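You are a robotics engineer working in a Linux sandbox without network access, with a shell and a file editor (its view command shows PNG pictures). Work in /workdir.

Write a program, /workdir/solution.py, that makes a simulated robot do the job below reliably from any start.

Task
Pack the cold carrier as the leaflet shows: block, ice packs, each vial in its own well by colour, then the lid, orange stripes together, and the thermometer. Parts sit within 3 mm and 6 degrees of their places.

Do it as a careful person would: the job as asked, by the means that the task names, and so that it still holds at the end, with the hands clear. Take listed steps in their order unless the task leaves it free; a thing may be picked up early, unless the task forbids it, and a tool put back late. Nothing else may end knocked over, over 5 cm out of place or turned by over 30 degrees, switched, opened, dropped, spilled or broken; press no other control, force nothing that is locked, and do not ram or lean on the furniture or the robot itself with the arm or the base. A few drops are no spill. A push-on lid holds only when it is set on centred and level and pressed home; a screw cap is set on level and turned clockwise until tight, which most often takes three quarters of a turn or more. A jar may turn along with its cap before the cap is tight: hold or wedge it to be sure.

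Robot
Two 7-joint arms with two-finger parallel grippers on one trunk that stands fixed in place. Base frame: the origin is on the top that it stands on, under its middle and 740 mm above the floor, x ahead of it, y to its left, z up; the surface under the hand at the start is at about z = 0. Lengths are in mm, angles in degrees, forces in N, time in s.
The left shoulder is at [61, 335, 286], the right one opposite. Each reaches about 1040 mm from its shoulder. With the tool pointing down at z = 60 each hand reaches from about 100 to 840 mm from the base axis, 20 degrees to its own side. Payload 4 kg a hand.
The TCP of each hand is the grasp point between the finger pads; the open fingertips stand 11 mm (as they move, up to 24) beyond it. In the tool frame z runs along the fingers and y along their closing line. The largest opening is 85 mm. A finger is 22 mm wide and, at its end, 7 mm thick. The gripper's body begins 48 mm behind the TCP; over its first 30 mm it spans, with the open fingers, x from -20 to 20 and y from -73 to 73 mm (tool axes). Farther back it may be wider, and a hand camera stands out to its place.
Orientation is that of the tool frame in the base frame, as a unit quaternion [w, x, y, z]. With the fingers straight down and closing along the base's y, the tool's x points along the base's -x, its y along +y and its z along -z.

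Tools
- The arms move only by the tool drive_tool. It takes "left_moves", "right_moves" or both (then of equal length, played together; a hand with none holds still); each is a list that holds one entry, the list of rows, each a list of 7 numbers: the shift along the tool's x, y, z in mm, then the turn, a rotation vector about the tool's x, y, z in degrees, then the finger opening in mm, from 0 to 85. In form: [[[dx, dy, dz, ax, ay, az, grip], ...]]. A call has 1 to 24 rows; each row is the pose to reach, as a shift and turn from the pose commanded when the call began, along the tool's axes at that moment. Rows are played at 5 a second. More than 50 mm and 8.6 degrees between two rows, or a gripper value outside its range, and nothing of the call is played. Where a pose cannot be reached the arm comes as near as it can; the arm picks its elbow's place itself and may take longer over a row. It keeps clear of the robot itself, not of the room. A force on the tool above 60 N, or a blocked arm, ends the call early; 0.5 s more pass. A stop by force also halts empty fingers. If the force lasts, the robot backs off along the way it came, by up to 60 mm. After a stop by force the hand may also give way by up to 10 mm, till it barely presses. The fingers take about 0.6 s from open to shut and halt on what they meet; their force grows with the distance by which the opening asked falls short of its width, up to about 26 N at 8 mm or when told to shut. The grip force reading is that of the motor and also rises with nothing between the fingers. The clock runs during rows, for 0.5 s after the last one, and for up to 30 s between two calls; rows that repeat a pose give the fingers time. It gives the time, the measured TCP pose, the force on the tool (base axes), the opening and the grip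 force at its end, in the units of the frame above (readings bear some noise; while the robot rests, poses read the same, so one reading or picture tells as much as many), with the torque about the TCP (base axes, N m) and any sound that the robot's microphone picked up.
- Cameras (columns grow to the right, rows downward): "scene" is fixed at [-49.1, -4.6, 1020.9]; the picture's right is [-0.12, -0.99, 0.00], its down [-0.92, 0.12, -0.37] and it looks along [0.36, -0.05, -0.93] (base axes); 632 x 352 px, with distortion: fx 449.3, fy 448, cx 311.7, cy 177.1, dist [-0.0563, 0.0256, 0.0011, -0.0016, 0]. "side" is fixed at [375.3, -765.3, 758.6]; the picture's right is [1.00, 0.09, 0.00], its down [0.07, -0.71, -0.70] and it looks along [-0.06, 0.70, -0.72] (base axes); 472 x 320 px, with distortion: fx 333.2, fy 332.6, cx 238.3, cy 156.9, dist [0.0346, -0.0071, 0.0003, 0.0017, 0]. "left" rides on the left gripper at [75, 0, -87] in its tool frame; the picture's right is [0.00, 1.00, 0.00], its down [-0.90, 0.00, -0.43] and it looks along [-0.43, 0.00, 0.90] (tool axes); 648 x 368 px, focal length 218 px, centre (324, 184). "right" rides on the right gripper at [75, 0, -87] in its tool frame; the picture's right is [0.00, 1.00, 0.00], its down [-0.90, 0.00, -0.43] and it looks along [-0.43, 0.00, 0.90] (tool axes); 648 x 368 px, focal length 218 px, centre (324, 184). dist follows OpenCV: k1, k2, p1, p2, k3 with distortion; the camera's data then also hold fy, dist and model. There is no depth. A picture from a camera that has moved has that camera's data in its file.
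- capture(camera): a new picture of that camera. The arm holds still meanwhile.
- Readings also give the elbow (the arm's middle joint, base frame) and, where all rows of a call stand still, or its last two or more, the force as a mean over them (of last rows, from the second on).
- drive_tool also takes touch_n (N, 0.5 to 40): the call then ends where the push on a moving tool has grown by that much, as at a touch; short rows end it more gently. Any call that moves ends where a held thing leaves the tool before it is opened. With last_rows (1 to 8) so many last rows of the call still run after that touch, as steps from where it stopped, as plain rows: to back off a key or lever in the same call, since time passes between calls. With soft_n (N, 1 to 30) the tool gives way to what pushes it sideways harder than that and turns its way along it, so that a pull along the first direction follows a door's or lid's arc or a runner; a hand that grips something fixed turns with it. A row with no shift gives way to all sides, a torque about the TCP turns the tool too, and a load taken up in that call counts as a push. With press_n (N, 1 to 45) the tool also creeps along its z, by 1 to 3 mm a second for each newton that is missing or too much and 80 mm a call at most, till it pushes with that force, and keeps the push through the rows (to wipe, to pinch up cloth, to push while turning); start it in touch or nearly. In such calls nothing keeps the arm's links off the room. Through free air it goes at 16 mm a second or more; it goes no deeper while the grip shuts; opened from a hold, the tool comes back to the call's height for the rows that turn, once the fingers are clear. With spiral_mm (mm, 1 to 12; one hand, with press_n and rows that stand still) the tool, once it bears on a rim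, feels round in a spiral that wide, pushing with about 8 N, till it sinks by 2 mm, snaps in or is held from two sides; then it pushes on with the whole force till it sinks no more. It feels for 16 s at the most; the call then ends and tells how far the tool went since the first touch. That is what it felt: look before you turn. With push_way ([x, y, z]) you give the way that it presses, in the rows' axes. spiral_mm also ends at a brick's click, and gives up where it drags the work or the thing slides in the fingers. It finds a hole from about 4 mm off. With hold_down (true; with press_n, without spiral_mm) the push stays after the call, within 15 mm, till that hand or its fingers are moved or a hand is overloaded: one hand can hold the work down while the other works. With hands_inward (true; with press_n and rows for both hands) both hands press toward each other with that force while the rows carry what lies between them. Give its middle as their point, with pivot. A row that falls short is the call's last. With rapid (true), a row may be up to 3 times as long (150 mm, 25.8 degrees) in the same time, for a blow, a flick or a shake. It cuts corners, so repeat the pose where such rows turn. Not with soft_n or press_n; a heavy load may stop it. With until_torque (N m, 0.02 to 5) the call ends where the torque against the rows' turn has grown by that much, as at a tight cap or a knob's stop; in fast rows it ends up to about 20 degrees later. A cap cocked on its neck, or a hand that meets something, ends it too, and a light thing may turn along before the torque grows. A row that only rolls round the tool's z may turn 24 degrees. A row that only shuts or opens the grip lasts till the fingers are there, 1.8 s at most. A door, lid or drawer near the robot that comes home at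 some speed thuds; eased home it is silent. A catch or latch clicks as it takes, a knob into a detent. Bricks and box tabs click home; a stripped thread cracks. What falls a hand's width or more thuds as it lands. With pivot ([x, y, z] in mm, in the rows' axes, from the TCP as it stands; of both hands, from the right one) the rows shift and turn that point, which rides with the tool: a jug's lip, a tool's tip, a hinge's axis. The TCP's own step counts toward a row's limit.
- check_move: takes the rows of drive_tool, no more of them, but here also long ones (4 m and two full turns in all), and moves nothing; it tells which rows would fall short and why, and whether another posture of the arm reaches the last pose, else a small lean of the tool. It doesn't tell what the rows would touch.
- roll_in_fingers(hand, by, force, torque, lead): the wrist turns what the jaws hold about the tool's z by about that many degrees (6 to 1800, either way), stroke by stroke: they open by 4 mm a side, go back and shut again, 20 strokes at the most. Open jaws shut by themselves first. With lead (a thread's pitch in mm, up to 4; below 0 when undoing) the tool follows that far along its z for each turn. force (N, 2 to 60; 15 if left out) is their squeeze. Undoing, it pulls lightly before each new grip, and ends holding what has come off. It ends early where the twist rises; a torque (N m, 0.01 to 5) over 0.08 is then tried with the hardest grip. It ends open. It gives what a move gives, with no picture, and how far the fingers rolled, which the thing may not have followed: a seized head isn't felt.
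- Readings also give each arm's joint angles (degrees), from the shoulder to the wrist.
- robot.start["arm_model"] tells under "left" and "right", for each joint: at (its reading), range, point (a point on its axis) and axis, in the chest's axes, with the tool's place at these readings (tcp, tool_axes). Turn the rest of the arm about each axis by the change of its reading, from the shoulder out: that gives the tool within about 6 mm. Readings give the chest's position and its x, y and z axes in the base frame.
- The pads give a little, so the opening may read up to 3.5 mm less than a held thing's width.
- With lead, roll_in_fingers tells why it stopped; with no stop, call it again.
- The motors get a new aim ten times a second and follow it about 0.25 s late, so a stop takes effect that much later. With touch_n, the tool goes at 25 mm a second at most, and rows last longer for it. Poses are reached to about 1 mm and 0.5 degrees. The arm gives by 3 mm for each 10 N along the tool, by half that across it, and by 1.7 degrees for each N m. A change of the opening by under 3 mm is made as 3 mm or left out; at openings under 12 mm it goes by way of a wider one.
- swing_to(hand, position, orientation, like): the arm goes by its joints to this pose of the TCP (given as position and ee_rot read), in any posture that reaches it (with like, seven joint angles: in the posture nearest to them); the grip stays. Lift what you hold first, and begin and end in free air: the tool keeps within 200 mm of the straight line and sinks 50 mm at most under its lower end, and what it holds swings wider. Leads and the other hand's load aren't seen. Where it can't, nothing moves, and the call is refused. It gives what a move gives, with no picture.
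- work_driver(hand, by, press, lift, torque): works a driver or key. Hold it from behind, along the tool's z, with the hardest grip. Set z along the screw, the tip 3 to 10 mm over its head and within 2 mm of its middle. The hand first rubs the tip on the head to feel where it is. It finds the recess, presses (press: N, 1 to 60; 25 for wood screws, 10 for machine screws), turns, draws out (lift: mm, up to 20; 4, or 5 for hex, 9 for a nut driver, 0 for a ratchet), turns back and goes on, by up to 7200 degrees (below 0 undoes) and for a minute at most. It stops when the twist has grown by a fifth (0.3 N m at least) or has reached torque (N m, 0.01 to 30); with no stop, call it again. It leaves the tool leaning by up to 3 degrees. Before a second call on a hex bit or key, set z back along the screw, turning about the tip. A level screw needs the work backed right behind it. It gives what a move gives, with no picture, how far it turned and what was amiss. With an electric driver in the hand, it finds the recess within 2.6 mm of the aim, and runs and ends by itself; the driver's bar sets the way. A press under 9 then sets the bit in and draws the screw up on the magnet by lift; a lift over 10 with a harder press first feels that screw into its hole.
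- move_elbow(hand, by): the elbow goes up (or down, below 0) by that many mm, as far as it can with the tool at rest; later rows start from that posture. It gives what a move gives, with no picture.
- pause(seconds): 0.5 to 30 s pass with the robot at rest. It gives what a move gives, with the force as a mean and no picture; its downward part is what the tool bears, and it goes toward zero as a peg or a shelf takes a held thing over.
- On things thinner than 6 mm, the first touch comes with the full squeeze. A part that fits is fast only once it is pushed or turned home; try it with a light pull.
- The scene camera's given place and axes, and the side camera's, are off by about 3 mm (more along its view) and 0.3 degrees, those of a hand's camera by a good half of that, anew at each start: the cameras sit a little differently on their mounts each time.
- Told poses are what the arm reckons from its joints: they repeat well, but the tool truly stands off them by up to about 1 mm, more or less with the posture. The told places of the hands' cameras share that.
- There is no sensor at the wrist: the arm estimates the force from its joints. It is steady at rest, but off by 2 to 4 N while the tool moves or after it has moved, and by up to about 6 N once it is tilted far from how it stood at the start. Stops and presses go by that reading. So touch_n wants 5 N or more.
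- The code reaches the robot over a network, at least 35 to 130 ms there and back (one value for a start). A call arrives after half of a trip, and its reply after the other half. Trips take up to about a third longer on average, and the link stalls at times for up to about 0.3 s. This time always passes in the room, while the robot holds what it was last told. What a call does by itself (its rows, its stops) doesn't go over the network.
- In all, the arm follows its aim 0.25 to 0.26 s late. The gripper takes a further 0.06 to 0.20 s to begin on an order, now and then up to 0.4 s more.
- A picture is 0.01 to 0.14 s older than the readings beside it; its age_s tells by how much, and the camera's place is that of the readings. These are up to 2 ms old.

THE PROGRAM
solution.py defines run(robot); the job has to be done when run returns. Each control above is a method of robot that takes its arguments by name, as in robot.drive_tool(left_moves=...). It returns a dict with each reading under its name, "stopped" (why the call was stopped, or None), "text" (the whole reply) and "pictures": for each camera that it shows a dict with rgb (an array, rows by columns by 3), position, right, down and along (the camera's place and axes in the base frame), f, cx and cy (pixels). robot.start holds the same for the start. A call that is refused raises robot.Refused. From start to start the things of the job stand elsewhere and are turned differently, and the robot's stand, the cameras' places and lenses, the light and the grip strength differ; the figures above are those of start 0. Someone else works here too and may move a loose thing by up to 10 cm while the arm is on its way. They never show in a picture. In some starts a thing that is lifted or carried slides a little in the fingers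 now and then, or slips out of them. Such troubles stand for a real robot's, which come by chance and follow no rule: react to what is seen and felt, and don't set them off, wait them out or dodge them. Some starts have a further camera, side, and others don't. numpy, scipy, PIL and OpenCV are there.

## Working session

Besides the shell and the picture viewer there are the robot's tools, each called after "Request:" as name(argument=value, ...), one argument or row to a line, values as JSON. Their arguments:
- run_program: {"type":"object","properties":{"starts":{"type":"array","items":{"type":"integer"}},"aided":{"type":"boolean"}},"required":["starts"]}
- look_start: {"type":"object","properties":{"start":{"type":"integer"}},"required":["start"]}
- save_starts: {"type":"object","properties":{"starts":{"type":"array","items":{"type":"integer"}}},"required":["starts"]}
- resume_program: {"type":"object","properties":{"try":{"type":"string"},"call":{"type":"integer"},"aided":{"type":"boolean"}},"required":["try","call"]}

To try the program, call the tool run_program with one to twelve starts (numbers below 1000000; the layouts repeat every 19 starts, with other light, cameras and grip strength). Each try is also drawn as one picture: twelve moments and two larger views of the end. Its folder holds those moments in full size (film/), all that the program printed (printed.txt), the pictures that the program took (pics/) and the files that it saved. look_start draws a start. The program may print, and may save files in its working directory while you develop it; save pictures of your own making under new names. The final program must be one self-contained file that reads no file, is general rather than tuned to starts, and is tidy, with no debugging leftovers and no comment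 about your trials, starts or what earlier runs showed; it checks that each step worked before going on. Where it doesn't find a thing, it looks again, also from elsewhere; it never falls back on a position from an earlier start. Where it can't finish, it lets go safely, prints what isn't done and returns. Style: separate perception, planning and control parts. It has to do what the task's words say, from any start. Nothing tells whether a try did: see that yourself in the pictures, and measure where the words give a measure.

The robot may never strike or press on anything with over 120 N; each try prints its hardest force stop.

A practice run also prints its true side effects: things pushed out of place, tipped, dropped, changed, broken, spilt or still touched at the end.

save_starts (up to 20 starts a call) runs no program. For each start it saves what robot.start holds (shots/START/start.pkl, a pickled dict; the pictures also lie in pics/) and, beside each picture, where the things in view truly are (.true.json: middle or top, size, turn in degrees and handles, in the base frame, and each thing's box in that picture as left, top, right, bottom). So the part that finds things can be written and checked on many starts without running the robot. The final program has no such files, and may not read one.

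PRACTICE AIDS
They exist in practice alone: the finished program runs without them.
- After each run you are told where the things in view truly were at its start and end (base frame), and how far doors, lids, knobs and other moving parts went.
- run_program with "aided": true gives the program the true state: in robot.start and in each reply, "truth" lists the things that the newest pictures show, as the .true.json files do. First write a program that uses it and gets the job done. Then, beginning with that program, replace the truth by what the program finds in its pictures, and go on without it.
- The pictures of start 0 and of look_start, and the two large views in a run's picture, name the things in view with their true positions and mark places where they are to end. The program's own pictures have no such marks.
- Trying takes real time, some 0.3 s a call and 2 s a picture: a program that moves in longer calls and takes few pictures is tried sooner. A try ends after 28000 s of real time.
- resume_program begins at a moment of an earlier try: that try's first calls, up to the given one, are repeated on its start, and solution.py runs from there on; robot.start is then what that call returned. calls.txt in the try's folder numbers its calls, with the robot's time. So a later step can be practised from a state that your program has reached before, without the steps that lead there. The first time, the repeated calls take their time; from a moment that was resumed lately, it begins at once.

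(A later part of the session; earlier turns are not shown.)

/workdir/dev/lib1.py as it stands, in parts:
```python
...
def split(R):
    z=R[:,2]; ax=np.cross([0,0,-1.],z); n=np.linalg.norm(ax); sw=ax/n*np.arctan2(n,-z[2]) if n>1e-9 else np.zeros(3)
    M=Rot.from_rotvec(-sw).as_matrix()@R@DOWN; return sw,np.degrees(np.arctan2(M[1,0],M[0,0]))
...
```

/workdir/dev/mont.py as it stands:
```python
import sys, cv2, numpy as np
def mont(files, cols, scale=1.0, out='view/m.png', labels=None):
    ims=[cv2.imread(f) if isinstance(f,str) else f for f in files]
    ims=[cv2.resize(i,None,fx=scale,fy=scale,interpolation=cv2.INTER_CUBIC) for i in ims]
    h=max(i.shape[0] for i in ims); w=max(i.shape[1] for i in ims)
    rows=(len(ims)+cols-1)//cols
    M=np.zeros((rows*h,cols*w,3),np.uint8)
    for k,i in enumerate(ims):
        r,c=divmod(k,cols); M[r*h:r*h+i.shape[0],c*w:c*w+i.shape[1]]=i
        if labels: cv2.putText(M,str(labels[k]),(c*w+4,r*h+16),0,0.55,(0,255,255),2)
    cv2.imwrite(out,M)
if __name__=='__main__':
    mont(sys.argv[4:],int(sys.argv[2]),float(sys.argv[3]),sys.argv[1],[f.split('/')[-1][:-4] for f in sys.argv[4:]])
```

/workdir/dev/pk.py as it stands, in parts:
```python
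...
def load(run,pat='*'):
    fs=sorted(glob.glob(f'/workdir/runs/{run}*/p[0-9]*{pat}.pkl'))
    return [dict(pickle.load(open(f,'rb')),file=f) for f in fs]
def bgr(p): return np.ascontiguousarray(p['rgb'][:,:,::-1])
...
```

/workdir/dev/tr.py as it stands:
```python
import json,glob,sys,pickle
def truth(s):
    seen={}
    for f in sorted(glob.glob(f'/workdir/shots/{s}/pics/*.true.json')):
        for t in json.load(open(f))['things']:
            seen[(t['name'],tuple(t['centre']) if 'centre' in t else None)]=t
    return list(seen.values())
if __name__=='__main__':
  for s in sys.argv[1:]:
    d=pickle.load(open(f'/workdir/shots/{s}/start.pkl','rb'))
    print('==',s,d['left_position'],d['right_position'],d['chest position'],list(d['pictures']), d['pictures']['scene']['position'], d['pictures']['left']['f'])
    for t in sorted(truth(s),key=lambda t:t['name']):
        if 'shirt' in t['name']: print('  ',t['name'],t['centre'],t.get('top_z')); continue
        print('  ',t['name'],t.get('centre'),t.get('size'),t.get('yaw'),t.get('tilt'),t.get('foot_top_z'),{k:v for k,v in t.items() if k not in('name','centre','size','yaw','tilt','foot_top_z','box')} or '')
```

```bash
cd /workdir; python3 dev/tr.py 0 2 10 12; ls start0/pics runs/007_start0 | head -80
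```

```text
== 0 [443.1, 121.1, 308.1] [446.3, -310.4, 311.3] [-0.1, 0.2, 285.9] ['scene', 'right', 'left', 'side'] [ -49.1   -4.6 1020.9] 218.3
   cold block [458.0, -204.0, 37.0] [98.0, 54.0, 42.0] 87.0 0 [16.0, 58.0] 
   cold carrier base [408.0, -63.0, 26.0] [196.0, 116.0, 52.0] 1.0 0 [0.0, 52.0] 
   cold carrier leaflet [644.0, -50.0, 133.0] [420.0, 193.0, 265.0] -90.0 0 [0.0, 265.0] 
   cold carrier lid [447.0, 208.0, 63.0] [196.0, 116.0, 94.0] -90.0 0 [16.0, 110.0] 
   dial thermometer [462.0, -383.0, 28.0] [32.0, 32.0, 48.0] -90.0 0 [4.0, 52.0] 
   frozen vial [362.0, -233.0, 29.0] [13.0, 13.0, 50.0] -90.0 0 [4.0, 54.0] 
   frozen vial [362.0, -308.0, 29.0] [13.0, 13.0, 50.0] -90.0 0 [4.0, 54.0] 
   frozen vial [337.0, -446.0, 25.0] [13.0, 13.0, 50.0] 2.0 0 [0.0, 50.0] 
   frozen vial [297.0, -233.0, 29.0] [13.0, 13.0, 50.0] -90.0 0 [4.0, 54.0] 
   frozen vial [240.0, -323.0, 25.0] [13.0, 13.0, 50.0] 106.0 0 [0.0, 50.0] 
   frozen vial [251.0, -446.0, 25.0] [13.0, 13.0, 50.0] -2.0 0 [0.0, 50.0] 
   ice pack [307.0, 258.0, 37.0] [18.0, 56.0, 66.0] -90.0 0 [4.0, 70.0] 
   ice pack [307.0, 158.0, 37.0] [18.0, 56.0, 66.0] -90.0 0 [4.0, 70.0] 
   ice pack board [387.0, 208.0, 8.0] [260.0, 280.0, 16.0] -90.0 0 [0.0, 16.0] 
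   teal t-shirt [404.0, 480.0, 49.0] 150.0
   vial board [387.0, -308.0, 19.0] [260.0, 280.0, 38.0] -90.0 0 [0.0, 38.0] 
== 2 [432.0, 440.8, 287.5] [374.5, 31.4, 330.1] [0.0, -0.1, 285.9] ['scene', 'right', 'left', 'side'] [  39.8   73.6 1068.7] 218.3
   cold block [450.0, -43.0, 37.0] [98.0, 54.0, 42.0] 138.0 0 [16.0, 58.0] 
   cold carrier base [422.0, 193.0, 26.0] [196.0, 116.0, 52.0] -2.0 0 [0.0, 52.0] 
   cold carrier lid [446.0, 419.0, 63.0] [196.0, 116.0, 94.0] -91.0 0 [16.0, 110.0] 
   dial thermometer [390.0, -278.0, 24.0] [32.0, 32.0, 48.0] 44.0 180 [0.0, 48.0] 
   frozen vial [362.0, -33.0, 29.0] [13.0, 13.0, 50.0] -90.0 0 [4.0, 54.0] 
   frozen vial [362.0, -108.0, 29.0] [13.0, 13.0, 50.0] -90.0 0 [4.0, 54.0] 
   frozen vial [362.0, -183.0, 29.0] [13.0, 13.0, 50.0] -90.0 0 [4.0, 54.0] 
   frozen vial [297.0, -33.0, 29.0] [13.0, 13.0, 50.0] -90.0 0 [4.0, 54.0] 
   frozen vial [222.0, -98.0, 6.0] [13.0, 13.0, 50.0] 101.0 89 [-3.0, 16.0] 
   frozen vial [196.0, -181.0, 25.0] [13.0, 13.0, 50.0] -135.0 0 [0.0, 50.0] 
   ice pack [307.0, 471.0, 37.0] [18.0, 56.0, 66.0] -91.0 0 [4.0, 70.0] 
   ice pack [306.0, 371.0, 37.0] [18.0, 56.0, 66.0] -91.0 0 [4.0, 70.0] 
   ice pack board [386.0, 420.0, 8.0] [260.0, 280.0, 16.0] -91.0 0 [0.0, 16.0] 
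   laundry basket [427.0, 688.0, 43.0] [286.0, 214.0, 85.0] 0.0 0 [0.0, 85.0] 
   teal t-shirt [404.0, 680.0, 49.0] 150.0
   vial board [387.0, -108.0, 19.0] [260.0, 280.0, 38.0] -90.0 0 [0.0, 38.0] 
== 10 [432.8, 516.6, 355.6] [375.4, -21.3, 277.3] [-0.0, -0.2, 285.7] ['scene', 'right', 'left', 'side'] [ -29.1   99.  1052.4] 218.3
   cold block [455.0, -27.0, 37.0] [98.0, 54.0, 42.0] 118.0 0 [16.0, 58.0] 
   cold carrier base [373.0, 193.0, 26.0] [196.0, 116.0, 52.0] -7.0 0 [0.0, 52.0] 
   cold carrier leaflet [644.0, 150.0, 133.0] [420.0, 193.0, 265.0] -90.0 0 [0.0, 265.0] 
   cold carrier lid [497.0, 452.0, 63.0] [196.0, 116.0, 94.0] -178.0 0 [16.0, 110.0] 
   dial thermometer [595.0, -79.0, 16.0] [32.0, 32.0, 48.0] -86.0 90 [-1.0, 33.0] 
   frozen vial [353.0, -31.0, 29.0] [13.0, 13.0, 50.0] -89.0 0 [4.0, 54.0] 
   frozen vial [354.0, -106.0, 29.0] [13.0, 13.0, 50.0] -89.0 0 [4.0, 54.0] 
   frozen vial [417.0, -255.0, 25.0] [13.0, 13.0, 50.0] -22.0 0 [0.0, 50.0] 
   frozen vial [288.0, -32.0, 29.0] [13.0, 13.0, 50.0] -89.0 0 [4.0, 54.0] 
   frozen vial [289.0, -107.0, 29.0] [13.0, 13.0, 50.0] -89.0 0 [4.0, 54.0] 
   frozen vial [364.0, -259.0, 25.0] [13.0, 13.0, 50.0] -147.0 0 [0.0, 50.0] 
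   ice pack [300.0, 470.0, 37.0] [18.0, 56.0, 66.0] -90.0 0 [4.0, 70.0] 
   ice pack [301.0, 370.0, 37.0] [18.0, 56.0, 66.0] -90.0 0 [4.0, 70.0] 
   ice pack board [380.0, 421.0, 8.0] [260.0, 280.0, 16.0] -90.0 0 [0.0, 16.0] 
   teal t-shirt [404.0, 680.0, 49.0] 150.0
   vial board [379.0, -106.0, 19.0] [260.0, 280.0, 38.0] -89.0 0 [0.0, 38.0] 
== 12 [461.8, 553.1, 275.2] [374.9, 29.7, 316.5] [0.0, 0.1, 285.8] ['scene', 'right', 'left', 'side'] [ 523.9   34.2 1449.2] 218.3
   cold block [443.0, -26.0, 37.0] [98.0, 54.0, 42.0] 15.0 0 [16.0, 58.0] 
   cold carrier base [428.0, 188.0, 26.0] [196.0, 116.0, 52.0] 177.0 0 [0.0, 52.0] 
   cold carrier lid [526.0, 439.0, 63.0] [196.0, 116.0, 94.0] -3.0 0 [16.0, 110.0] 
   dial thermometer [530.0, -194.0, 19.0] [32.0, 32.0, 48.0] -53.0 41 [-12.0, 49.0] 
   frozen vial [362.0, -33.0, 29.0] [13.0, 13.0, 50.0] -90.0 0 [4.0, 54.0] 
   frozen vial [362.0, -108.0, 29.0] [13.0, 13.0, 50.0] -90.0 0 [4.0, 54.0] 
   frozen vial [350.0, -260.0, 25.0] [13.0, 13.0, 50.0] 141.0 0 [0.0, 50.0] 
   frozen vial [297.0, -33.0, 29.0] [13.0, 13.0, 50.0] -90.0 0 [4.0, 54.0] 
   frozen vial [297.0, -108.0, 29.0] [13.0, 13.0, 50.0] -90.0 0 [4.0, 54.0] 
   frozen vial [297.0, -183.0, 29.0] [13.0, 13.0, 50.0] -90.0 0 [4.0, 54.0] 
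   ice pack [307.0, 458.0, 37.0] [18.0, 56.0, 66.0] -90.0 0 [4.0, 70.0] 
   ice pack [307.0, 358.0, 37.0] [18.0, 56.0, 66.0] -90.0 0 [4.0, 70.0] 
   ice pack board [387.0, 408.0, 8.0] [260.0, 280.0, 16.0] -90.0 0 [0.0, 16.0] 
   laundry basket [427.0, 688.0, 43.0] [286.0, 214.0, 85.0] 0.0 0 [0.0, 85.0] 
   teal t-shirt [404.0, 680.0, 49.0] 150.0
   vial board [387.0, -108.0, 19.0] [260.0, 280.0, 38.0] -90.0 0 [0.0, 38.0] 
runs/007_start0:
calls.txt
film
film.png
p000_block_held0.pkl
p001_block_held1.pkl
p002_block_done.pkl
p003_ice_held0.pkl
p004_ice_held1.pkl
p005_ice_done.pkl
p006_ice_held0.pkl
p007_ice_held1.pkl
p008_ice_done.pkl
p009_green_held0.pkl
p010_green_held1.pkl
p011_green_done.pkl
p012_black_held0.pkl
p013_black_held1.pkl
p014_black_done.pkl
p015_blue_held0.pkl
p016_blue_held1.pkl
p017_blue_done.pkl
p018_lid_held0.pkl
p019_lid_held1.pkl
p020_lid_done.pkl
p021_thermo_held0.pkl
p022_thermo_held1.pkl
p023_thermo_done.pkl
p024_scene.pkl
pics
printed.txt
solution.py

start0/pics:
000_left.json
000_left.png
000_right.json
000_right.png
000_scene.json
000_scene.png
000_side.json
000_side.png
```

View /workdir/start0/pics/000_scene.png

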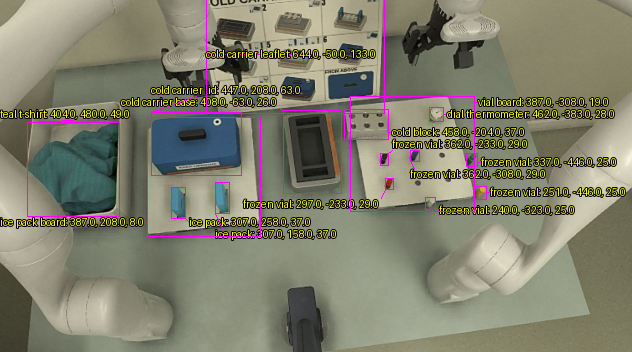

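```bash
cd /workdir; cat > dev/tab.py <<'E'
import sys; sys.path.insert(0,'/workdir/dev')
from tr import *
for s in range(19):
    T=truth(s)+truth(s+19)+truth(s+38)
    seen={}
    for t in T:
        if 'centre' not in t or 'shirt' in t['name']: continue
        seen.setdefault((t['name'],round(t['centre'][0]/8),round(t['centre'][1]/8)),t)
    def g(n): 
        out=[]
        for k,t in seen.items():
            if k[0]==n and not any(abs(o['centre'][0]-t['centre'][0])+abs(o['centre'][1]-t['centre'][1])<12 for o in out): out.append(t)
        return out
    f=lambda t:'(%d,%d,%d|%d%s)'%(*t['centre'],t['yaw'],',t%d'%t['tilt'] if t['tilt'] else '')
    v=lambda t:'(%d,%d,%d%s)'%(*t['centre'],',t%d y%d'%(t['tilt'],t['yaw']) if t['tilt'] else '')
    print(s,'base',*map(f,g('cold carrier base')),'blk',*map(f,g('cold block')),'lid',*map(f,g('cold carrier lid')),'th',*map(f,g('dial thermometer')),'VB',*map(f,g('vial board')),'IB',*map(f,g('ice pack board')),'leaf',*map(f,g('cold carrier leaflet')))
    print('     ice',*map(f,g('ice pack')),'vials',*map(v,g('frozen vial')))
E
python3 dev/tab.py
```

```text
0 base (408,-63,26|1) blk (458,-204,37|87) lid (447,208,63|-90) th (462,-383,28|-90) VB (387,-308,19|-90) IB (387,208,8|-90) leaf (644,-50,133|-90)
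     ice (307,258,37|-90) (307,158,37|-90) vials (362,-233,29) (362,-308,29) (337,-446,25) (297,-233,29) (240,-323,25) (251,-446,25)
1 base (445,147,26|101) blk (450,-17,37|-170) lid (447,408,63|-90) th (462,-183,28|-90) VB (387,-108,19|-90) IB (387,408,8|-90) leaf (644,150,133|-90)
     ice (307,458,37|-90) (307,358,37|-90) vials (362,-33,29) (362,-108,29) (362,-183,29) (297,-33,29) (297,-108,29) (191,-167,25)
2 base (422,193,26|-2) blk (450,-43,37|138) lid (446,419,63|-91) th (390,-278,24|44,t180) VB (387,-108,19|-90) IB (386,420,8|-91) leaf (647,125,133|-91)
     ice (307,471,37|-91) (306,371,37|-91) vials (362,-33,29) (362,-108,29) (362,-183,29) (297,-33,29) (222,-98,6,t89 y101) (196,-181,25)
3 base (324,-65,26|7) blk (435,-230,37|78) lid (440,214,63|-90) th (540,-506,24|20,t180) VB (387,-308,19|-90) IB (380,214,8|-90) leaf (644,-50,133|-90)
     ice (300,264,37|-90) (300,164,37|-90) vials (362,-233,29) (362,-308,29) (362,-383,29) (297,-233,29) (297,-308,29) (344,-447,25)
4 base (325,-77,26|-4) blk (396,-228,37|110) lid (399,201,63|1) th (426,-416,28|-78) VB (337,-358,19|-78) IB (330,169,8|-90) leaf (594,-100,133|-90)
     ice (250,219,37|-90) (249,119,37|-90) vials (297,-290,29) (313,-363,29) (328,-437,29) (233,-304,29) (249,-377,29) (193,-444,25)
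5 base (390,-51,26|25) blk (440,-238,37|-44) lid (448,211,63|-92) th (462,-383,28|-90) VB (387,-308,19|-90) IB (388,213,8|-92) leaf (644,-50,133|-90)
     ice (309,266,37|-92) (306,166,37|-92) vials (362,-233,29) (362,-308,29) (396,-479,25) (297,-233,29) (297,-308,29) (359,-471,25)
6 base (413,-72,26|5) blk (448,-246,37|69) lid (472,213,63|-89) th (462,-383,28|-90) VB (387,-308,19|-90) IB (383,208,8|-89) leaf (646,-33,133|-90)
     ice (302,257,37|-89) (304,157,37|-89) vials (362,-233,29) (362,-308,29) (362,-383,29) (297,-233,29) (297,-308,29) (320,-448,25)
7 base (433,-50,26|70) blk (348,-234,37|0) lid (449,216,63|-89) th (463,-234,28|0) VB (388,-309,19|0) IB (389,215,8|-89) leaf (644,-50,133|-90)
     ice (308,263,37|-89) (310,163,37|-89) vials (313,-334,29) (388,-334,29) (349,-466,25) (313,-399,29) (388,-399,29) (239,-370,25)
8 base (357,193,26|-7) blk (473,-27,37|-26) lid (445,419,63|-88) th (455,-180,28|-92) VB (382,-103,19|-92) IB (385,417,8|-88) leaf (647,131,133|-90)
     ice (303,465,37|-88) (306,365,37|-88) vials (360,-27,29) (357,-102,29) (375,-256,25) (295,-25,29) (292,-100,29) (203,-244,25)
9 base (189,-48,26|46) blk (376,-215,37|12) lid (367,237,63|0) th (483,-307,24|48,t180) VB (287,-308,19|-90) IB (287,208,8|-90) leaf (544,-50,133|-90)
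     ice (207,258,37|-90) (207,158,37|-90) vials (262,-233,29) (262,-308,29) (262,-383,29) (197,-233,29) (139,-347,25) (225,-474,25)
10 base (373,193,26|-7) blk (455,-27,37|118) lid (497,452,63|-178) th (595,-79,16|-86,t90) VB (379,-106,19|-89) IB (380,421,8|-90) leaf (644,150,133|-90)
     ice (300,470,37|-90) (301,370,37|-90) vials (353,-31,29) (354,-106,29) (417,-255,25) (288,-32,29) (289,-107,29) (364,-259,25)
11 base (373,-60,26|-158) blk (436,-237,37|85) lid (422,223,63|-99) th (524,-449,16|-97,t90) VB (387,-308,19|-90) IB (381,194,8|-85) leaf (644,-50,133|-90)
     ice (297,237,37|-85) (305,137,37|-85) vials (362,-233,29) (362,-308,29) (373,-456,25) (297,-233,29) (238,-320,25) (297,-383,29)
12 base (428,188,26|177) blk (443,-26,37|15) lid (526,439,63|-3) th (530,-194,19|-53,t41) VB (387,-108,19|-90) IB (387,408,8|-90) leaf (644,150,133|-90)
     ice (307,458,37|-90) (307,358,37|-90) vials (362,-33,29) (362,-108,29) (350,-260,25) (297,-33,29) (297,-108,29) (297,-183,29)
13 base (335,-64,26|174) blk (462,-268,37|-90) lid (441,210,63|-88) th (462,-383,28|-90) VB (387,-308,19|-90) IB (381,208,8|-88) leaf (644,-50,133|-90)
     ice (299,255,37|-88) (303,155,37|-88) vials (362,-233,29) (362,-308,29) (356,-471,25) (297,-233,29) (297,-308,29) (177,-431,25)
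14 base (189,149,26|99) blk (397,-82,37|-76) lid (347,408,63|-90) th (362,-183,28|-90) VB (287,-108,19|-90) IB (287,408,8|-90) leaf (544,150,133|-90)
     ice (207,458,37|-90) (207,358,37|-90) vials (262,-33,29) (262,-108,29) (262,-183,29) (197,-33,29) (197,-108,29) (76,-186,25)
15 base (359,-86,26|-2) blk (462,-268,37|-90) lid (447,208,63|-90) th (462,-383,28|-90) VB (387,-308,19|-90) IB (387,208,8|-90) leaf (643,-63,133|-89)
     ice (307,258,37|-90) (307,158,37|-90) vials (362,-233,29) (362,-308,29) (362,-383,29) (297,-233,29) (297,-308,29) (362,-467,25)
16 base (395,-67,26|-4) blk (468,-281,37|-76) lid (447,208,63|-90) th (567,-433,24|55,t180) VB (378,-302,19|-90) IB (387,208,8|-90) leaf (644,-50,133|-90)
     ice (307,258,37|-90) (307,158,37|-90) vials (353,-227,29) (353,-302,29) (353,-377,29) (288,-227,29) (288,-302,29) (330,-447,25)
17 base (201,-31,26|-33) blk (394,-275,37|95) lid (325,232,63|-92) th (362,-383,28|-90) VB (287,-308,19|-90) IB (285,223,8|-91) leaf (548,-65,133|-90)
     ice (206,275,37|-91) (204,175,37|-91) vials (262,-233,29) (262,-308,29) (262,-383,29) (197,-233,29) (197,-308,29) (220,-446,25)
18 base (328,190,26|-175) blk (436,20,37|97) lid (447,408,63|-90) th (606,-153,24|-62,t180) VB (387,-108,19|-90) IB (387,408,8|-90) leaf (644,150,133|-90)
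     ice (307,458,37|-90) (307,358,37|-90) vials (362,-33,29) (362,-108,29) (362,-183,29) (297,-33,29) (297,-108,29) (297,-183,29)
```

```bash
cd /workdir; python3 - <<'E'
import sys; sys.path.insert(0,'dev')
from pk import *
P=load('007')
mont([bgr(p) for p in P[:24]],4,0.62,'view/m.png',[p['file'].split('/')[-1][:-4] for p in P[:24]])
E
```

```text
(no output)
```

View /workdir/view/m.png

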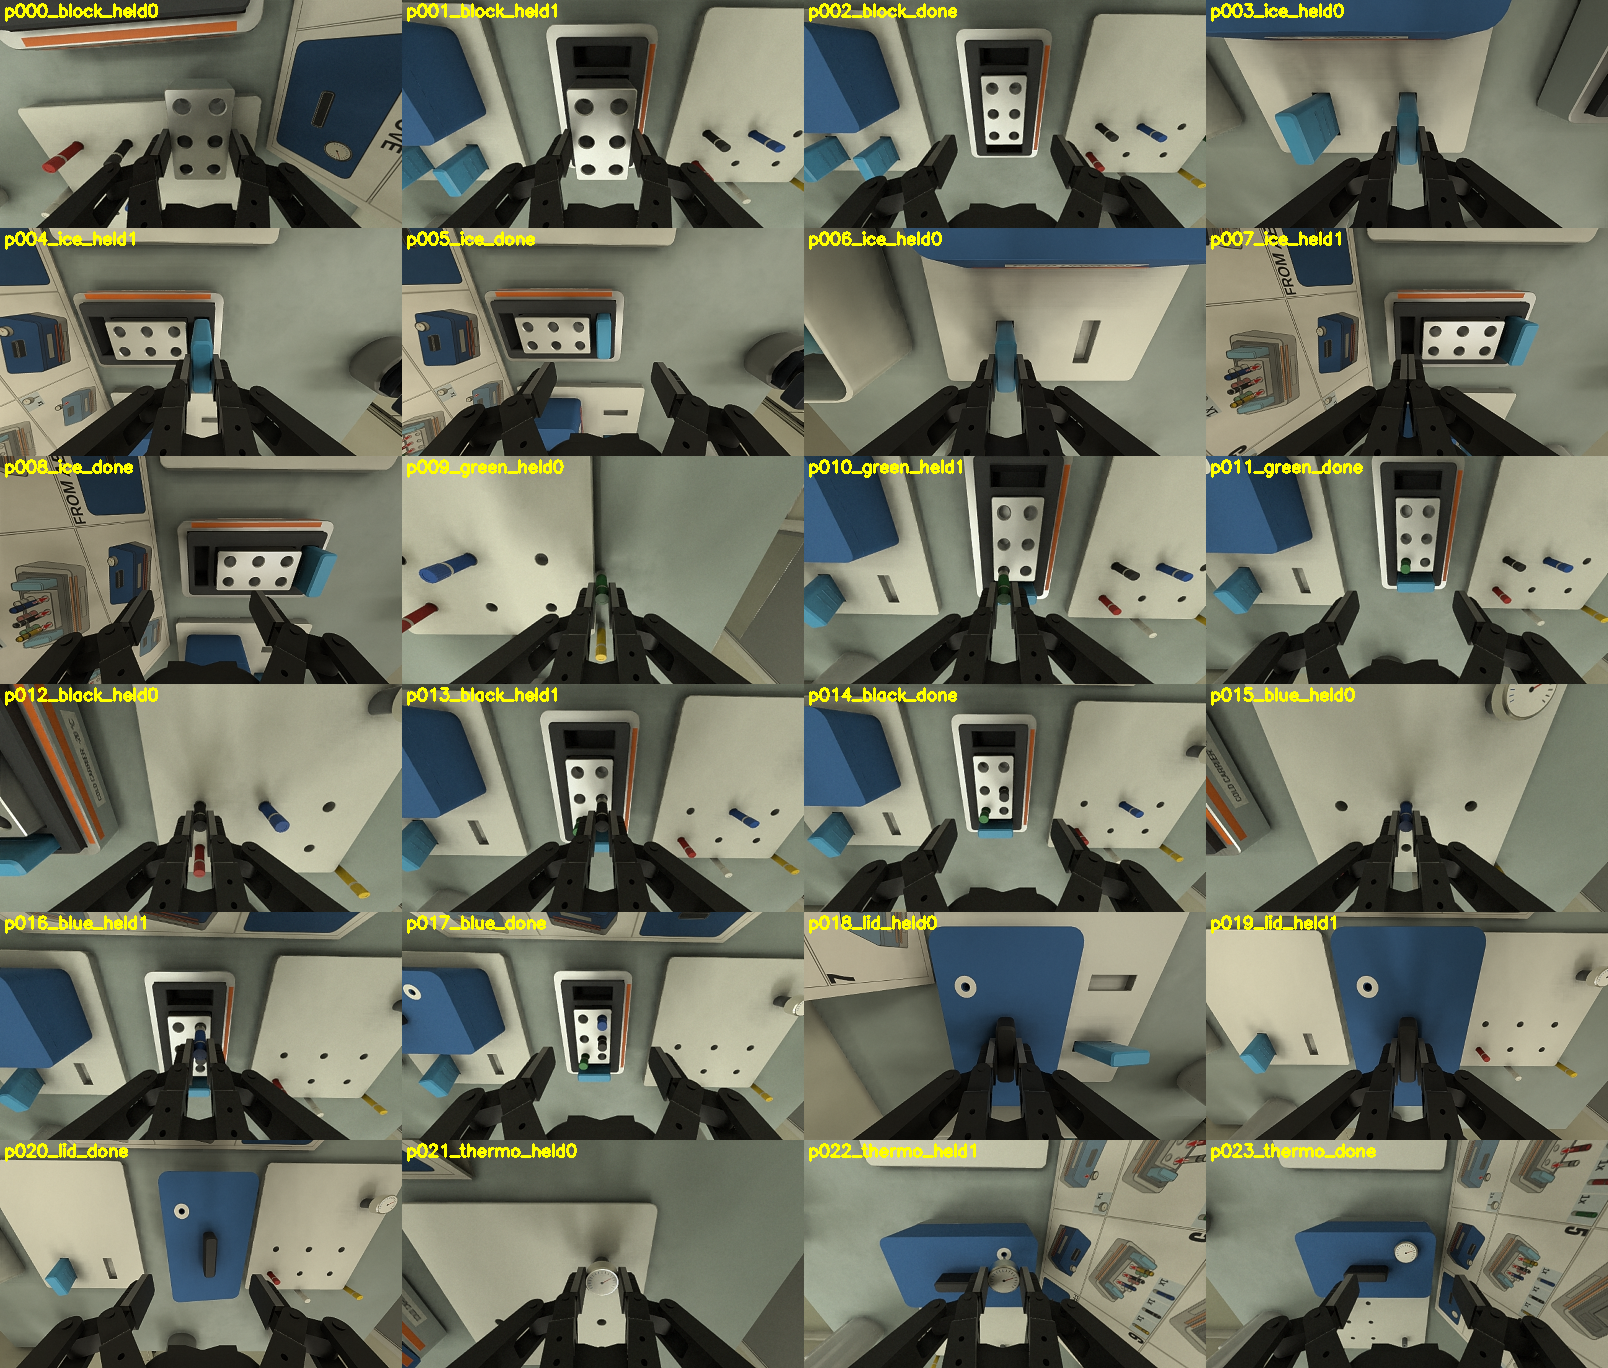

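```bash
cd /workdir; python3 - <<'E'
import pickle,json
d=pickle.load(open('shots/0/start.pkl','rb'))
print([k for k in d])
for h in('left','right'):
    m=d['arm_model'][h]
    for k,v in m.items():
        if isinstance(v,list) and isinstance(v[0],dict):
            for j in v: print(j)
        else: print(k,v)
print({k:v for k,v in d['pictures']['left'].items() if k!='rgb'})
print(d['text'][:1500])
E
cat runs/007_start0/printed.txt | head -60; tail -5 runs/007_start0/calls.txt
```

```text
['stopped', 'text', 'time_s', 'left_position', 'left_ee_rot', 'left_ft_force', 'left_torque', 'left_gripper_width', 'left_grasp_force', 'left_joint angles', 'left_elbow', 'right_position', 'right_ee_rot', 'right_ft_force', 'right_torque', 'right_gripper_width', 'right_grasp_force', 'right_joint angles', 'right_elbow', 'chest position', 'chest axes', 'pictures', 'arm_model']
at [7.19, 20.8, -30.75, 83.81, 10.69, 78.32, 141.56]
range [[-175.0, 175.0], [-126.0, 126.0], [-175.0, 175.0], [2.0, 145.0], [-175.0, 175.0], [-117.0, 117.0], [-175.0, 175.0]]
point [[60.0, 330.0, -128.3], [60.7, 335.3, 0.0], [135.6, 332.3, 196.7], [206.0, 317.9, 394.5], [362.1, 185.9, 353.5], [443.3, 121.3, 332.0], [443.1, 121.2, 164.5]]
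axis [[0.0, 0.0, -1.0], [0.1251, 0.9921, 0.0], [0.3523, -0.0444, 0.9348], [0.5817, 0.7929, -0.1816], [0.7668, -0.609, -0.2026], [0.6219, 0.7831, 0.0001], [-0.0001, 0.0002, -1.0]]
slides [False, False, False, False, False, False, False]
tcp [443.1, 121.2, 22.5]
tool_axes [[-1.0, 0.0002, 0.0001], [0.0002, 1.0, 0.0002], [-0.0001, 0.0002, -1.0]]
at [-48.56, 36.99, -89.3, 91.49, 37.03, 88.38, 138.16]
range [[-175.0, 175.0], [-126.0, 126.0], [-175.0, 175.0], [2.0, 145.0], [-175.0, 175.0], [-117.0, 117.0], [-175.0, 175.0]]
point [[60.0, -330.0, -128.3], [56.0, -333.6, 0.0], [135.0, -432.7, 168.1], [215.4, -523.7, 340.0], [367.5, -381.0, 337.9], [446.3, -310.3, 335.0], [446.3, -310.2, 167.5]]
axis [[0.0, 0.0, 1.0], [0.7496, 0.6619, 0.0], [-0.3982, 0.451, -0.7988], [-0.5195, 0.6068, 0.6016], [-0.7454, -0.666, 0.0281], [-0.6662, 0.7457, -0.0005], [-0.0004, 0.0003, 1.0]]
slides [False, False, False, False, False, False, False]
tcp [446.3, -310.3, 25.5]
tool_axes [[-1.0, 0.0011, -0.0004], [0.0011, 1.0, -0.0003], [0.0004, -0.0003, -1.0]]
{'position': array([367.6, 120.9, 395.2]), 'right': array([4.e-04, 1.e+00, 8.e-04]), 'down': array([ 9.029e-01, -7.000e-04,  4.298e-01]), 'along': array([ 4.298e-01,  5.000e-04, -9.029e-01]), 'f': 218.3, 'cx': 324.0, 'cy': 184.0, 'age_s': 0.03}
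time_s: 0.0
left_position: [443.1, 121.1, 308.1]
left_ee_rot: [0.0, 0.0, 1.0, 0.0]
left_ft_force: [0.0, 0.0, 0.0]
left_torque: [0.0, 0.0, 0.0]
left_gripper_width: 85.1
left_grasp_force: 0.1
left_joint angles: [7.2, 20.8, -30.7, 83.8, 10.7, 78.3, 141.6]
left_elbow: [206.0, 318.0, 680.1]
right_position: [446.3, -310.4, 311.3]
right_ee_rot: [0.0, 0.001, 1.0, 0.0]
right_ft_force: [0.0, 0.0, 0.0]
right_torque: [0.0, 0.0, 0.0]
right_gripper_width: 85.1
right_grasp_force: 0.1
right_joint angles: [-48.6, 37.0, -89.3, 91.5, 37.0, 88.4, 138.2]
right_elbow: [215.1, -524.0, 625.9]
chest position: [-0.1, 0.2, 285.9]
chest axes: [[1.0, 0.0, 0.0], [0.0, 1.0, 0.0], [0.0, 0.0, 1.0]]
go l [400. 330. 300.] err [-0.2  0.3  0.1] [-0.1  0.   0. ]  F [1.5, -3.2, -1.4] w 85.1 0.1 t 2.0 
go r [ 457.7 -204.2   69.3] err [-0.2  0.   0.3] [0. 0. 0.]  F [1.0, -0.8, 2.0] w 76.4 0.1 t 7.5 
go r [ 457.7 -204.2   69.3] err [-0.3 -0.2  0.2] [0.  0.2 0. ]  F [-0.3, -1.8, 2.1] w 54.0 25.5 t 9.5 
go r [ 457.7 -204.2  189.3] err [-0.2  0.  -0.4] [0.  0.2 0. ]  F [-0.6, -2.2, -5.4] w 54.0 26.1 t 11.6 
go r [407.9 -63.  113.3] err [-0.5  0.4 -0.2] [-0.2 -0.  -0. ]  F [0.3, -2.6, -3.5] w 54.0 25.8 t 15.9 
go r [407.9 -63.   60. ] err [-0.4  0.1 17.6] [-0.2 -0.1 -0. ] stopped in row 12 (right hand): the force on the tool changed by as much as was asked; the F [-1.5, 0.0, -1.6] w 54.0 26.4 t 18.9 
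   seat TCP z 77.6
go r [407.5 -62.9  77.6] err [-0.1  0.   0. ] [-0.2 -0.  -0. ]  F [-0.9, -0.9, 2.8] w 61.6 0.1 t 20.5 
    [('cold carrier base', [408.0, -63.0, 26.0], 1.0, 0), ('cold block', [408.0, -63.0, 45.0], 1.0, 0)]
go r [ 400. -300.  250.] err [ 0.6 -0.2 -0.1] [0.1 0.2 0.3]  F [0.0, -0.8, 0.7] w 85.1 0.0 t 26.6 
go l [307.  158.   80.3] err [-0.4  0.2 -0.2] [ 0.2  0.3 -0.2]  F [2.1, -1.1, 0.2] w 39.5 0.2 t 34.7 
go l [307.  158.   80.3] err [-0.4  0.2 -0.2] [ 0.2  0.2 -0.2]  F [2.1, -1.3, 0.4] w 18.1 25.8 t 36.7 
go l [307.  158.  200.3] err [-0.6 -0.3  0.9] [ 0.2  0.3 -0.2]  F [0.4, -2.2, -2.9] w 18.1 26.2 t 38.7 
go l [339.9 -63.9 136. ] err [-0.6 -0.3  0.4] [-0.2 -0.  -0.1]  F [0.8, -0.9, -0.2] w 18.1 26.1 t 43.3 
go l [339.9 -63.9  70. ] err [-0.1  0.2 22.4] [ 0.1 -0.1  0.1] stopped in row 14 (left hand): the force on the tool changed by as much as was asked; the  F [-0.3, -0.5, 0.6] w 18.1 25.8 t 46.7 
   seat TCP z 92.4
go l [339.8 -63.7  92.4] err [0. 0. 0.] [ 0.1 -0.1  0.1]  F [0.0, -0.7, -0.1] w 26.0 0.1 t 48.3 
    [('ice pack', [340.0, -64.0, 49.0], -179.0, 0)]
go l [307.  258.   80.3] err [-0.6 -0.7  0.3] [-0.1  0.  -0.1]  F [0.4, -1.3, 1.0] w 40.5 0.0 t 57.8 
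go l [307.  258.   80.3] err [-0.6 -0.7  0.4] [-0.1 -0.1 -0.1]  F [0.5, -1.4, 1.2] w 18.1 25.4 t 59.8 
go l [307.  258.  200.3] err [  0.   -0.4 -17.7] [-0.1 -0.3 -0.1] stopped in row 5 (left hand): the held thing left the tool; the commanded pose is now the  F [-0.3, -1.5, -2.8] w 0.0 19.2 t 61.3 
go l [475.9 -62.1 136. ] err [-0.5 -0.2  0.9] [ 0.  -0.2 -0.2]  F [1.0, -1.8, -0.4] w 0.0 19.3 t 65.6 
go l [475.9 -62.1  70. ] err [-0.1 -0.7  1.4] [ 0.1 -0.1 -0.2]  F [-0.4, -1.7, -1.6] w 0.0 19.1 t 69.7 
   seat TCP z 71.4
go l [475.9 -62.1  70. ] err [ 1.2 -0.5  0.3] [ 0.  -0.2 -0.1]  F [2.1, -2.8, -3.5] w 27.2 0.1 t 71.4 
    []
go l [400. 330. 300.] err [-0.9  0.   0.3] [-0.3 -0.3  0.1]  F [1.4, -2.5, -0.4] w 85.1 0.1 t 78.4 
go r [ 337.  -446.    61.3] err [ 1.  -0.9  0.1] [0.  0.5 0.5]  F [-1.0, -1.3, 0.9] w 34.8 0.0 t 83.8 
go r [ 337.  -446.    61.3] err [ 1.  -0.9  0.1] [0.  0.5 0.5]  F [-1.0, -1.3, 0.9] w 13.1 25.9 t 85.8 
go r [ 337.  -446.   191.3] err [ 1.4 -0.7  0.3] [0.  0.5 0.5]  F [-0.1, -1.6, 1.4] w 13.1 25.7 t 88.0 
go r [373.7 -49.4 133. ] err [-0.2 -0.5  0.3] [-0.   0.3  0.4]  F [-0.3, -1.0, 2.8] w 13.1 26.4 t 93.3 
go r [373.7 -49.4  70. ] err [-0.3  0.3 31.5] [ 0.  -0.1  0.5] stopped in row 11 (right hand): the force on the tool changed by as much as was asked; the F [0.6, -2.0, 3.2] w 13.1 25.8 t 96.1 
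   seat TCP z 101.5
go r [373.4 -49.1 101.5] err [-1.  -0.9 -0.1] [-0.   0.5  0.5]  F [1.2, -0.7, 1.9] w 20.7 0.1 t 97.6 
    [('frozen vial', [373.0, -49.0, 65.0], 4.0, 0)]
go r [ 362.  -233.    65.3] err [-0.6 -0.6  0.1] [0.  0.3 0.5]  F [0.3, -1.9, 2.0] w 34.8 0.1 t 105.8 
go r [ 362.  -233.    65.3] err [ 0.4 -0.6  0.3] [0.  0.3 0.5]  F [-0.1, -2.2, 1.9] w 13.1 26.0 t 107.8 
go r [ 362.  -233.   195.3] err [ 0.3 -0.7  0.1] [0.  0.3 0.5]  F [-1.9, -0.4, 1.8] w 13.1 26.1 t 110.0 
go r [408.1 -77.  133. ] err [-0.9 -0.4 -0.6] [-0.1  0.2  0.2]  F [-0.9, -2.2, -0.7] w 13.1 26.1 t 113.0 
go r [408.1 -77.   70. ] err [-0.4 -0.3 31.5] [-0.1  0.2  0.2] stopped in row 10 (right hand): the force on the tool changed by as much as was asked; the F [-0.7, -0.5, 2.3] w 13.1 26.3 t 115.5 
   seat TCP z 101.5
go r [407.7 -77.3 101.5] err [0. 0. 0.] [-0.1  0.2  0.2]  F [-0.9, -0.9, 1.5] w 20.7 0.1 t 117.1 
    [('frozen vial', [407.0, -77.0, 65.0], -90.0, 0)]
go r [ 362.  -308.    65.3] err [0.6 0.2 0.3] [-0.1  0.3  0.1]  F [-0.6, -2.2, 1.4] w 34.8 0.1 t 125.5 
go r [ 362.  -308.    65.3] err [0.6 0.1 0.4] [-0.1  0.3  0.1]  F [-0.8, -2.2, 1.8] w 13.1 26.1 t 127.4 
go r [ 362.  -308.   195.3] err [1.5 0.2 0.1] [-0.1  0.3  0.1]  F [0.6, -0.6, 0.7] w 13.1 25.7 t 129.7 
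go r [442.1 -76.6 133. ] err [-0.1  0.6 -0.7] [-0.   0.1  0.4]  F [-0.4, -1.8, 1.5] w 13.1 25.5 t 133.0 
go r [442.1 -76.6  70. ] err [-0.4 -0.  31.6] [-0.   0.1  0.3] stopped in row 10 (right hand): the force on the tool changed by as much as was asked; the F [-0.8, -2.0, 2.0] w 13.1 25.3 t 135.7 
   seat TCP z 101.6
go r [441.7 -76.6 101.6] err [0. 0. 0.] [-0.   0.1  0.3]  F [-0.6, -1.9, 1.4] w 20.7 0.1 t 137.2 
    [('frozen vial', [441.0, -76.0, 65.0], -89.0, 0)]
go r [ 400. -300.  250.] err [1.5 0.  0.4] [-0.1  0.2  0.2]  F [-0.3, -1.3, 0.9] w 85.1 0.0 t 143.2 
go l [447.  208.  116.3] err [-0.2 -1.4  0.2] [-0.2 -0.2  0. ]  F [0.5, -0.8, -1.0] w 36.5 0.2 t 147.9 
go l [447.  208.  116.3] err [-0.2 -1.5  0.3] [-0.2 -0.3  0. ]  F [0.8, -1.3, -0.6] w 16.0 25.9 t 149.7 
go l [447.  208.  226.3] err [-0.9 -0.8  1. ] [-0.2 -0.2  0. ]  F [1.2, -1.5, -0.8] w 16.0 25.7 t 151.8 
go l [407.9 -63.  193. ] err [-1.  -1.   1.7] [-0.2 -0.3 -0.3]  F [-0.3, -0.2, -0.3] w 16.0 25.9 t 156.0 
go l [407.9 -63.  120. ] err [-0.6 -1.8 32.8] [-0.2 -0.3 -0.3] stopped in row 14 (left hand): the force on the tool changed by as much as was asked; the  F [-0.5, 0.1, 0.5] w 16.0 26.0 t 159.4 
   seat TCP z 152.8
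go l [407.3 -64.8 152.8] err [0.2 0.8 0. ] [-0.2 -0.3 -0.3]  F [-0.6, -1.2, -0.3] w 22.4 0.0 t 161.0 
    [('cold carrier base', [408.0, -63.0, 26.0], 1.0, 0), ('cold block', [407.0, -63.0, 45.0], 1.0, 0), ('cold carrier lid', [404.0, -70.0, 99.0], 0.0, 6)]
115 188.1 s drive_tool
116 189.7 s drive_tool
117 189.8 s capture
118 190.5 s drive_tool
119 190.6 s capture
```

```bash
mkdir -p /workdir/src; cd /workdir; cat > dev/lib2.py <<'E'
import numpy as np, cv2, pickle, time
from scipy.spatial.transform import Rotation
def shift(x=0,y=0,z=0):
    T=np.eye(4); T[:3,3]=x,y,z; return T
def turn(v):
    T=np.eye(4); T[:3,:3]=Rotation.from_rotvec(np.radians(v)).as_matrix(); return T
def rotvec(T): return np.degrees(Rotation.from_matrix(T[:3,:3]).as_rotvec())
inv=np.linalg.inv
DOWN=np.diag([-1.,1,-1,1])
SH={'left':np.array([61,335.,286]),'right':np.array([61,-335.,286])}
def ext(w): return np.sqrt(57.15**2-(w/2-5.8)**2)-32.8
def tool(p,yaw,lean=0): return shift(*p)@turn([0,0,yaw])@DOWN@turn([0,lean,0])
def split(T):
    z=T[:3,2]; ax=np.cross([0,0,-1.],z); n=np.linalg.norm(ax); sw=np.degrees(ax/n*np.arctan2(n,-z[2])) if n>1e-9 else np.zeros(3)
    M=turn(-sw)@T@DOWN; return sw,np.degrees(np.arctan2(M[1,0],M[0,0]))
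def az(h,T): d=T[:3,3]-309.5*T[:3,2]-SH[h]; return np.degrees(np.arctan2(d[1],d[0]))
class B:
    def __init__(s,robot):
        s.r=robot; s.last=robot.start; s.grip={h:85 for h in SH}; s.n=0; s.truth=robot.start.get('truth')
    def pose(s,h):
        q=s.last[h+'_ee_rot']; T=shift(*s.last[h+'_position']); T[:3,:3]=Rotation.from_quat([*q[1:],q[0]]).as_matrix(); return T
    def path(s,h,B_,step=45,deg=8):
        A=s.pose(h); s0,y0=split(A); s1,y1=split(B_)
        j7=s.last[h+'_joint angles'][6]; r0=180+(j7 if h=='right' else -j7)
        r0=r0+(y0-az(h,A)-r0+180)%360-180
        tn=(y1-az(h,B_))%360-r0+az(h,B_)-az(h,A); p0=A[:3,3]; p=B_[:3,3]
        if abs((tn+180)%360-180)<25 and np.linalg.norm(p-p0)<120: tn=(tn+180)%360-180
        n=int(max(1,np.ceil(np.linalg.norm(p-p0)/step),np.ceil((abs(tn)+np.linalg.norm(s1-s0))/deg)))
        return [shift(*(p0+(p-p0)*t))@turn(s0+(s1-s0)*t)@turn([0,0,y0+tn*t])@DOWN for t in np.arange(1,n+1)/n]
    def rows(s,h,part):
        I=inv(s.pose(h)); return [[*map(float,(I@Q)[:3,3]),*map(float,rotvec(I@Q)),s.grip[h]] for Q in part]
    def go(s,h,T,g=None,step=42,hold=0,quiet=False,**kw):
        if g is not None: s.grip[h]=g
        path=s.path(h,T,step,7.5); path+=[path[-1]]*hold
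        while path:
            part,path=path[:22],path[22:]
            s.last=s.r.drive_tool(**{h+'_moves':[s.rows(h,part)]},**kw)
            if s.last['stopped'] or np.linalg.norm(s.pose(h)[:3,3]-part[-1][:3,3])>6: break
        M=s.pose(h)
        if not quiet: print('go',h[0],T[:3,3].round(1),'err',(M-T)[:3,3].round(1),rotvec(M@inv(T)).round(1),(s.last['stopped'] or '')[:200],'F',s.last[h+'_ft_force'],'w',s.last[h+'_gripper_width'],'t',s.last['time_s'],'j',np.round(s.last[h+'_joint angles']).astype(int))
        return s.last
    def cap(s,c,name=None):
        r=s.r.capture(camera=c); s.truth=r.get('truth')
        pic=dict(r['pictures'][c]); pic['truth']=r.get('truth'); pic['read']={k:v for k,v in s.last.items() if k not in('pictures','truth','text')}; pic['hand']=c
        pickle.dump(pic,open('p%03d_%s.pkl'%(s.n,name or c),'wb')); s.n+=1
        return pic
E
cat dev/lib2.py > solution.py; cat >> solution.py <<'E'
def run(robot):
    b=B(robot); h='right'
    b.go('left',tool([330,560,320],180))
    for T in [tool([480,-300,300],180),tool([380,-200,200],120),tool([300,-400,180],230,20),tool([420,-100,200],180,-30),tool([420,-100,160],180,-30),tool([350,-300,200],270,40)]:
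        for k in range(4): b.go(h,T,hold=k//2)
    b.go(h,tool([400,-300,250],180))
    for T in [tool([150,-330,120],180),tool([150,-330,120],180,-30),tool([150,-330,120],180,30),tool([350,420,150],180),tool([400,-300,200],0),tool([60,-100,200],200)]:
        r=robot.check_move(right_moves=[b.rows(h,b.path(h,T,60,20))]); print({k:v for k,v in r.items() if k not in('pictures',)})
    r=b.go(h,tool([170,-330,150],180)); print(r['text']); r=b.go(h,b.pose(h)); r=b.go(h,tool([400,-300,250],180))
    r=b.go(h,tool([400,-300,250],180)); r=b.go(h,tool([400,-300,250],180),g=30); print(r['text'])
    r=robot.drive_tool(right_moves=[[[0,0,0,0,0,0,85]]]); print(r['text'])
    r=robot.drive_tool(right_moves=[[[0,0,0,0,0,0,0]]]); print(r['text'])
    r=robot.pause(seconds=0.5); print(r['text'])
E
```

```text
(no output)
```

Request:
run_program(
  starts=[0],
)

```text
start 0: the program ran to its end; ended at 61 s after 42 calls; force stops 0; side effects: none; picture: runs/008_start0/film.png
truly, at the start (base frame, mm): cold carrier base middle [408.0, -63.0, 26.0], turned 1.0 degrees; cold block middle [458.0, -204.0, 37.0], turned 87.0 degrees; cold carrier lid middle [447.0, 208.0, 63.0], turned -90.0 degrees; frozen vial middle [362.0, -233.0, 29.0], turned -90.0 degrees; frozen vial middle [362.0, -308.0, 29.0], turned -90.0 degrees; frozen vial middle [337.0, -446.0, 25.0], turned 2.0 degrees; frozen vial middle [297.0, -233.0, 29.0], turned -90.0 degrees; frozen vial middle [240.0, -323.0, 25.0], turned 106.0 degrees; frozen vial middle [251.0, -446.0, 25.0], turned -2.0 degrees; ice pack middle [307.0, 258.0, 37.0], turned -90.0 degrees; ice pack middle [307.0, 158.0, 37.0], turned -90.0 degrees; dial thermometer middle [462.0, -383.0, 28.0], turned -90.0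 degrees; vial board middle [387.0, -308.0, 19.0], turned -90.0 degrees; ice pack board middle [387.0, 208.0, 8.0], turned -90.0 degrees; cold carrier leaflet middle [644.0, -50.0, 133.0], turned -90.0 degrees; teal t-shirt middle [404.0, 480.0, 49.0], its own corners (two of the hem, then the upper outer ends) [[413.0, 387.0, 10.0], [385.0, 490.0, 7.0], [534.0, 399.0, 17.0], [344.0, 412.0, 6.0]], the middle of its top edge [436.0, 589.0, 10.0], 12% lying open
truly, at the end (base frame, mm): cold carrier base middle [408.0, -63.0, 26.0], turned 1.0 degrees; cold block middle [458.0, -204.0, 37.0], turned 87.0 degrees; cold carrier lid middle [447.0, 208.0, 63.0], turned -90.0 degrees; frozen vial middle [362.0, -233.0, 29.0], turned -90.0 degrees; frozen vial middle [362.0, -308.0, 29.0], turned -90.0 degrees; frozen vial middle [337.0, -446.0, 25.0], turned 2.0 degrees; frozen vial middle [297.0, -233.0, 29.0], turned -90.0 degrees; frozen vial middle [240.0, -323.0, 25.0], turned 106.0 degrees; frozen vial middle [251.0, -446.0, 25.0], turned -2.0 degrees; ice pack middle [307.0, 258.0, 37.0], turned -90.0 degrees; ice pack middle [307.0, 158.0, 37.0], turned -90.0 degrees; dial thermometer middle [462.0, -383.0, 28.0], turned -90.0 degrees; vial board middle [387.0, -308.0, 19.0], turned -90.0 degrees; teal t-shirt middle [404.0, 480.0, 49.0], its own corners (two of the hem, then the upper outer ends) [[413.0, 387.0, 10.0], [385.0, 490.0, 7.0], [534.0, 399.0, 17.0], [344.0, 412.0, 6.0]], the middle of its top edge [436.0, 589.0, 10.0], 12% lying open; laundry basket middle [427.0, 488.0, 43.0], turned 0.0 degrees; cold carrier leaflet middle [644.0, -50.0, 133.0], turned -90.0 degrees
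.0, 0.0, 0.0], [0.0, 1.0, 0.0], [0.0, 0.0, 1.0]]
time_s: 58.1
left_position: [330.5, 559.2, 320.5]
left_ee_rot: [0.002, 1.0, 0.0, -0.002]
left_ft_force: [1.6, -2.0, -0.9]
left_mean force: [1.53, -2.06, -0.9]
left_torque: [0.47, 0.17, -0.23]
left_gripper_width: 85.1
left_grasp_force: 0.0
left_joint angles: [-29.8, 6.7, 12.2, 97.0, -1.4, 76.8, 42.2]
left_elbow: [101.1, 360.0, 704.0]
right_position: [400.4, -299.9, 249.1]
right_ee_rot: [-0.004, 1.0, 0.001, 0.0]
right_ft_force: [-0.5, -1.0, 2.5]
right_mean force: [-0.44, -1.05, 2.5]
right_torque: [0.14, -0.37, 0.03]
right_gripper_width: 85.1
right_grasp_force: 0.0
right_joint angles: [-117.7, -31.7, -89.7, 107.2, -33.3, 75.8, 37.4]
right_elbow: [155.0, -124.1, 640.0]
right joints allow a turn about the tool's z of: [250.0, -170.0]
chest position: [-0.1, 0.2, 285.9]
chest axes: [[1.0, 0.0, 0.0], [0.0, 1.0, 0.0], [0.0, 0.0, 1.0]]
time_s: 59.5
left_position: [330.5, 559.2, 320.5]
left_ee_rot: [0.002, 1.0, 0.0, -0.002]
left_ft_force: [1.4, -2.1, -0.9]
left_mean force: [1.53, -2.06, -0.89]
left_torque: [0.48, 0.15, -0.23]
left_gripper_width: 85.1
left_grasp_force: 0.0
left_joint angles: [-29.8, 6.7, 12.2, 97.0, -1.4, 76.8, 42.2]
left_elbow: [101.1, 360.0, 704.0]
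right_position: [400.2, -299.9, 249.6]
right_ee_rot: [-0.004, 1.0, 0.001, 0.0]
right_ft_force: [-0.5, -1.2, 2.0]
right_mean force: [-0.47, -1.15, 2.2]
right_torque: [0.13, -0.37, -0.01]
right_gripper_width: 0.0
right_grasp_force: 20.6
right_joint angles: [-117.7, -31.7, -89.7, 107.1, -33.2, 75.9, 37.3]
right_elbow: [155.0, -124.1, 640.0]
right joints allow a turn about the tool's z of: [250.0, -170.0]
chest position: [-0.1, 0.2, 285.9]
chest axes: [[1.0, 0.0, 0.0], [0.0, 1.0, 0.0], [0.0, 0.0, 1.0]]
time_s: 60.6
left_position: [330.5, 559.2, 320.5]
left_ee_rot: [0.002, 1.0, 0.0, -0.002]
left_ft_force: [1.5, -2.1, -0.9]
left_mean force: [1.51, -2.06, -0.9]
left_torque: [0.48, 0.15, -0.23]
left_gripper_width: 85.1
left_grasp_force: 0.2
left_joint angles: [-29.8, 6.7, 12.2, 97.0, -1.4, 76.8, 42.2]
left_elbow: [101.1, 360.0, 704.0]
right_position: [400.2, -299.9, 249.6]
right_ee_rot: [-0.004, 1.0, 0.001, 0.0]
right_ft_force: [-0.5, -1.2, 1.9]
right_mean force: [-0.49, -1.25, 1.93]
right_torque: [0.13, -0.37, 0.0]
right_gripper_width: 0.0
right_grasp_force: 21.2
right_joint angles: [-117.7, -31.7, -89.7, 107.1, -33.2, 75.9, 37.3]
right_elbow: [155.0, -124.1, 640.0]
chest position: [-0.1, 0.2, 285.9]
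chest axes: [[1.0, 0.0, 0.0], [0.0, 1.0, 0.0], [0.0, 0.0, 1.0]]
```

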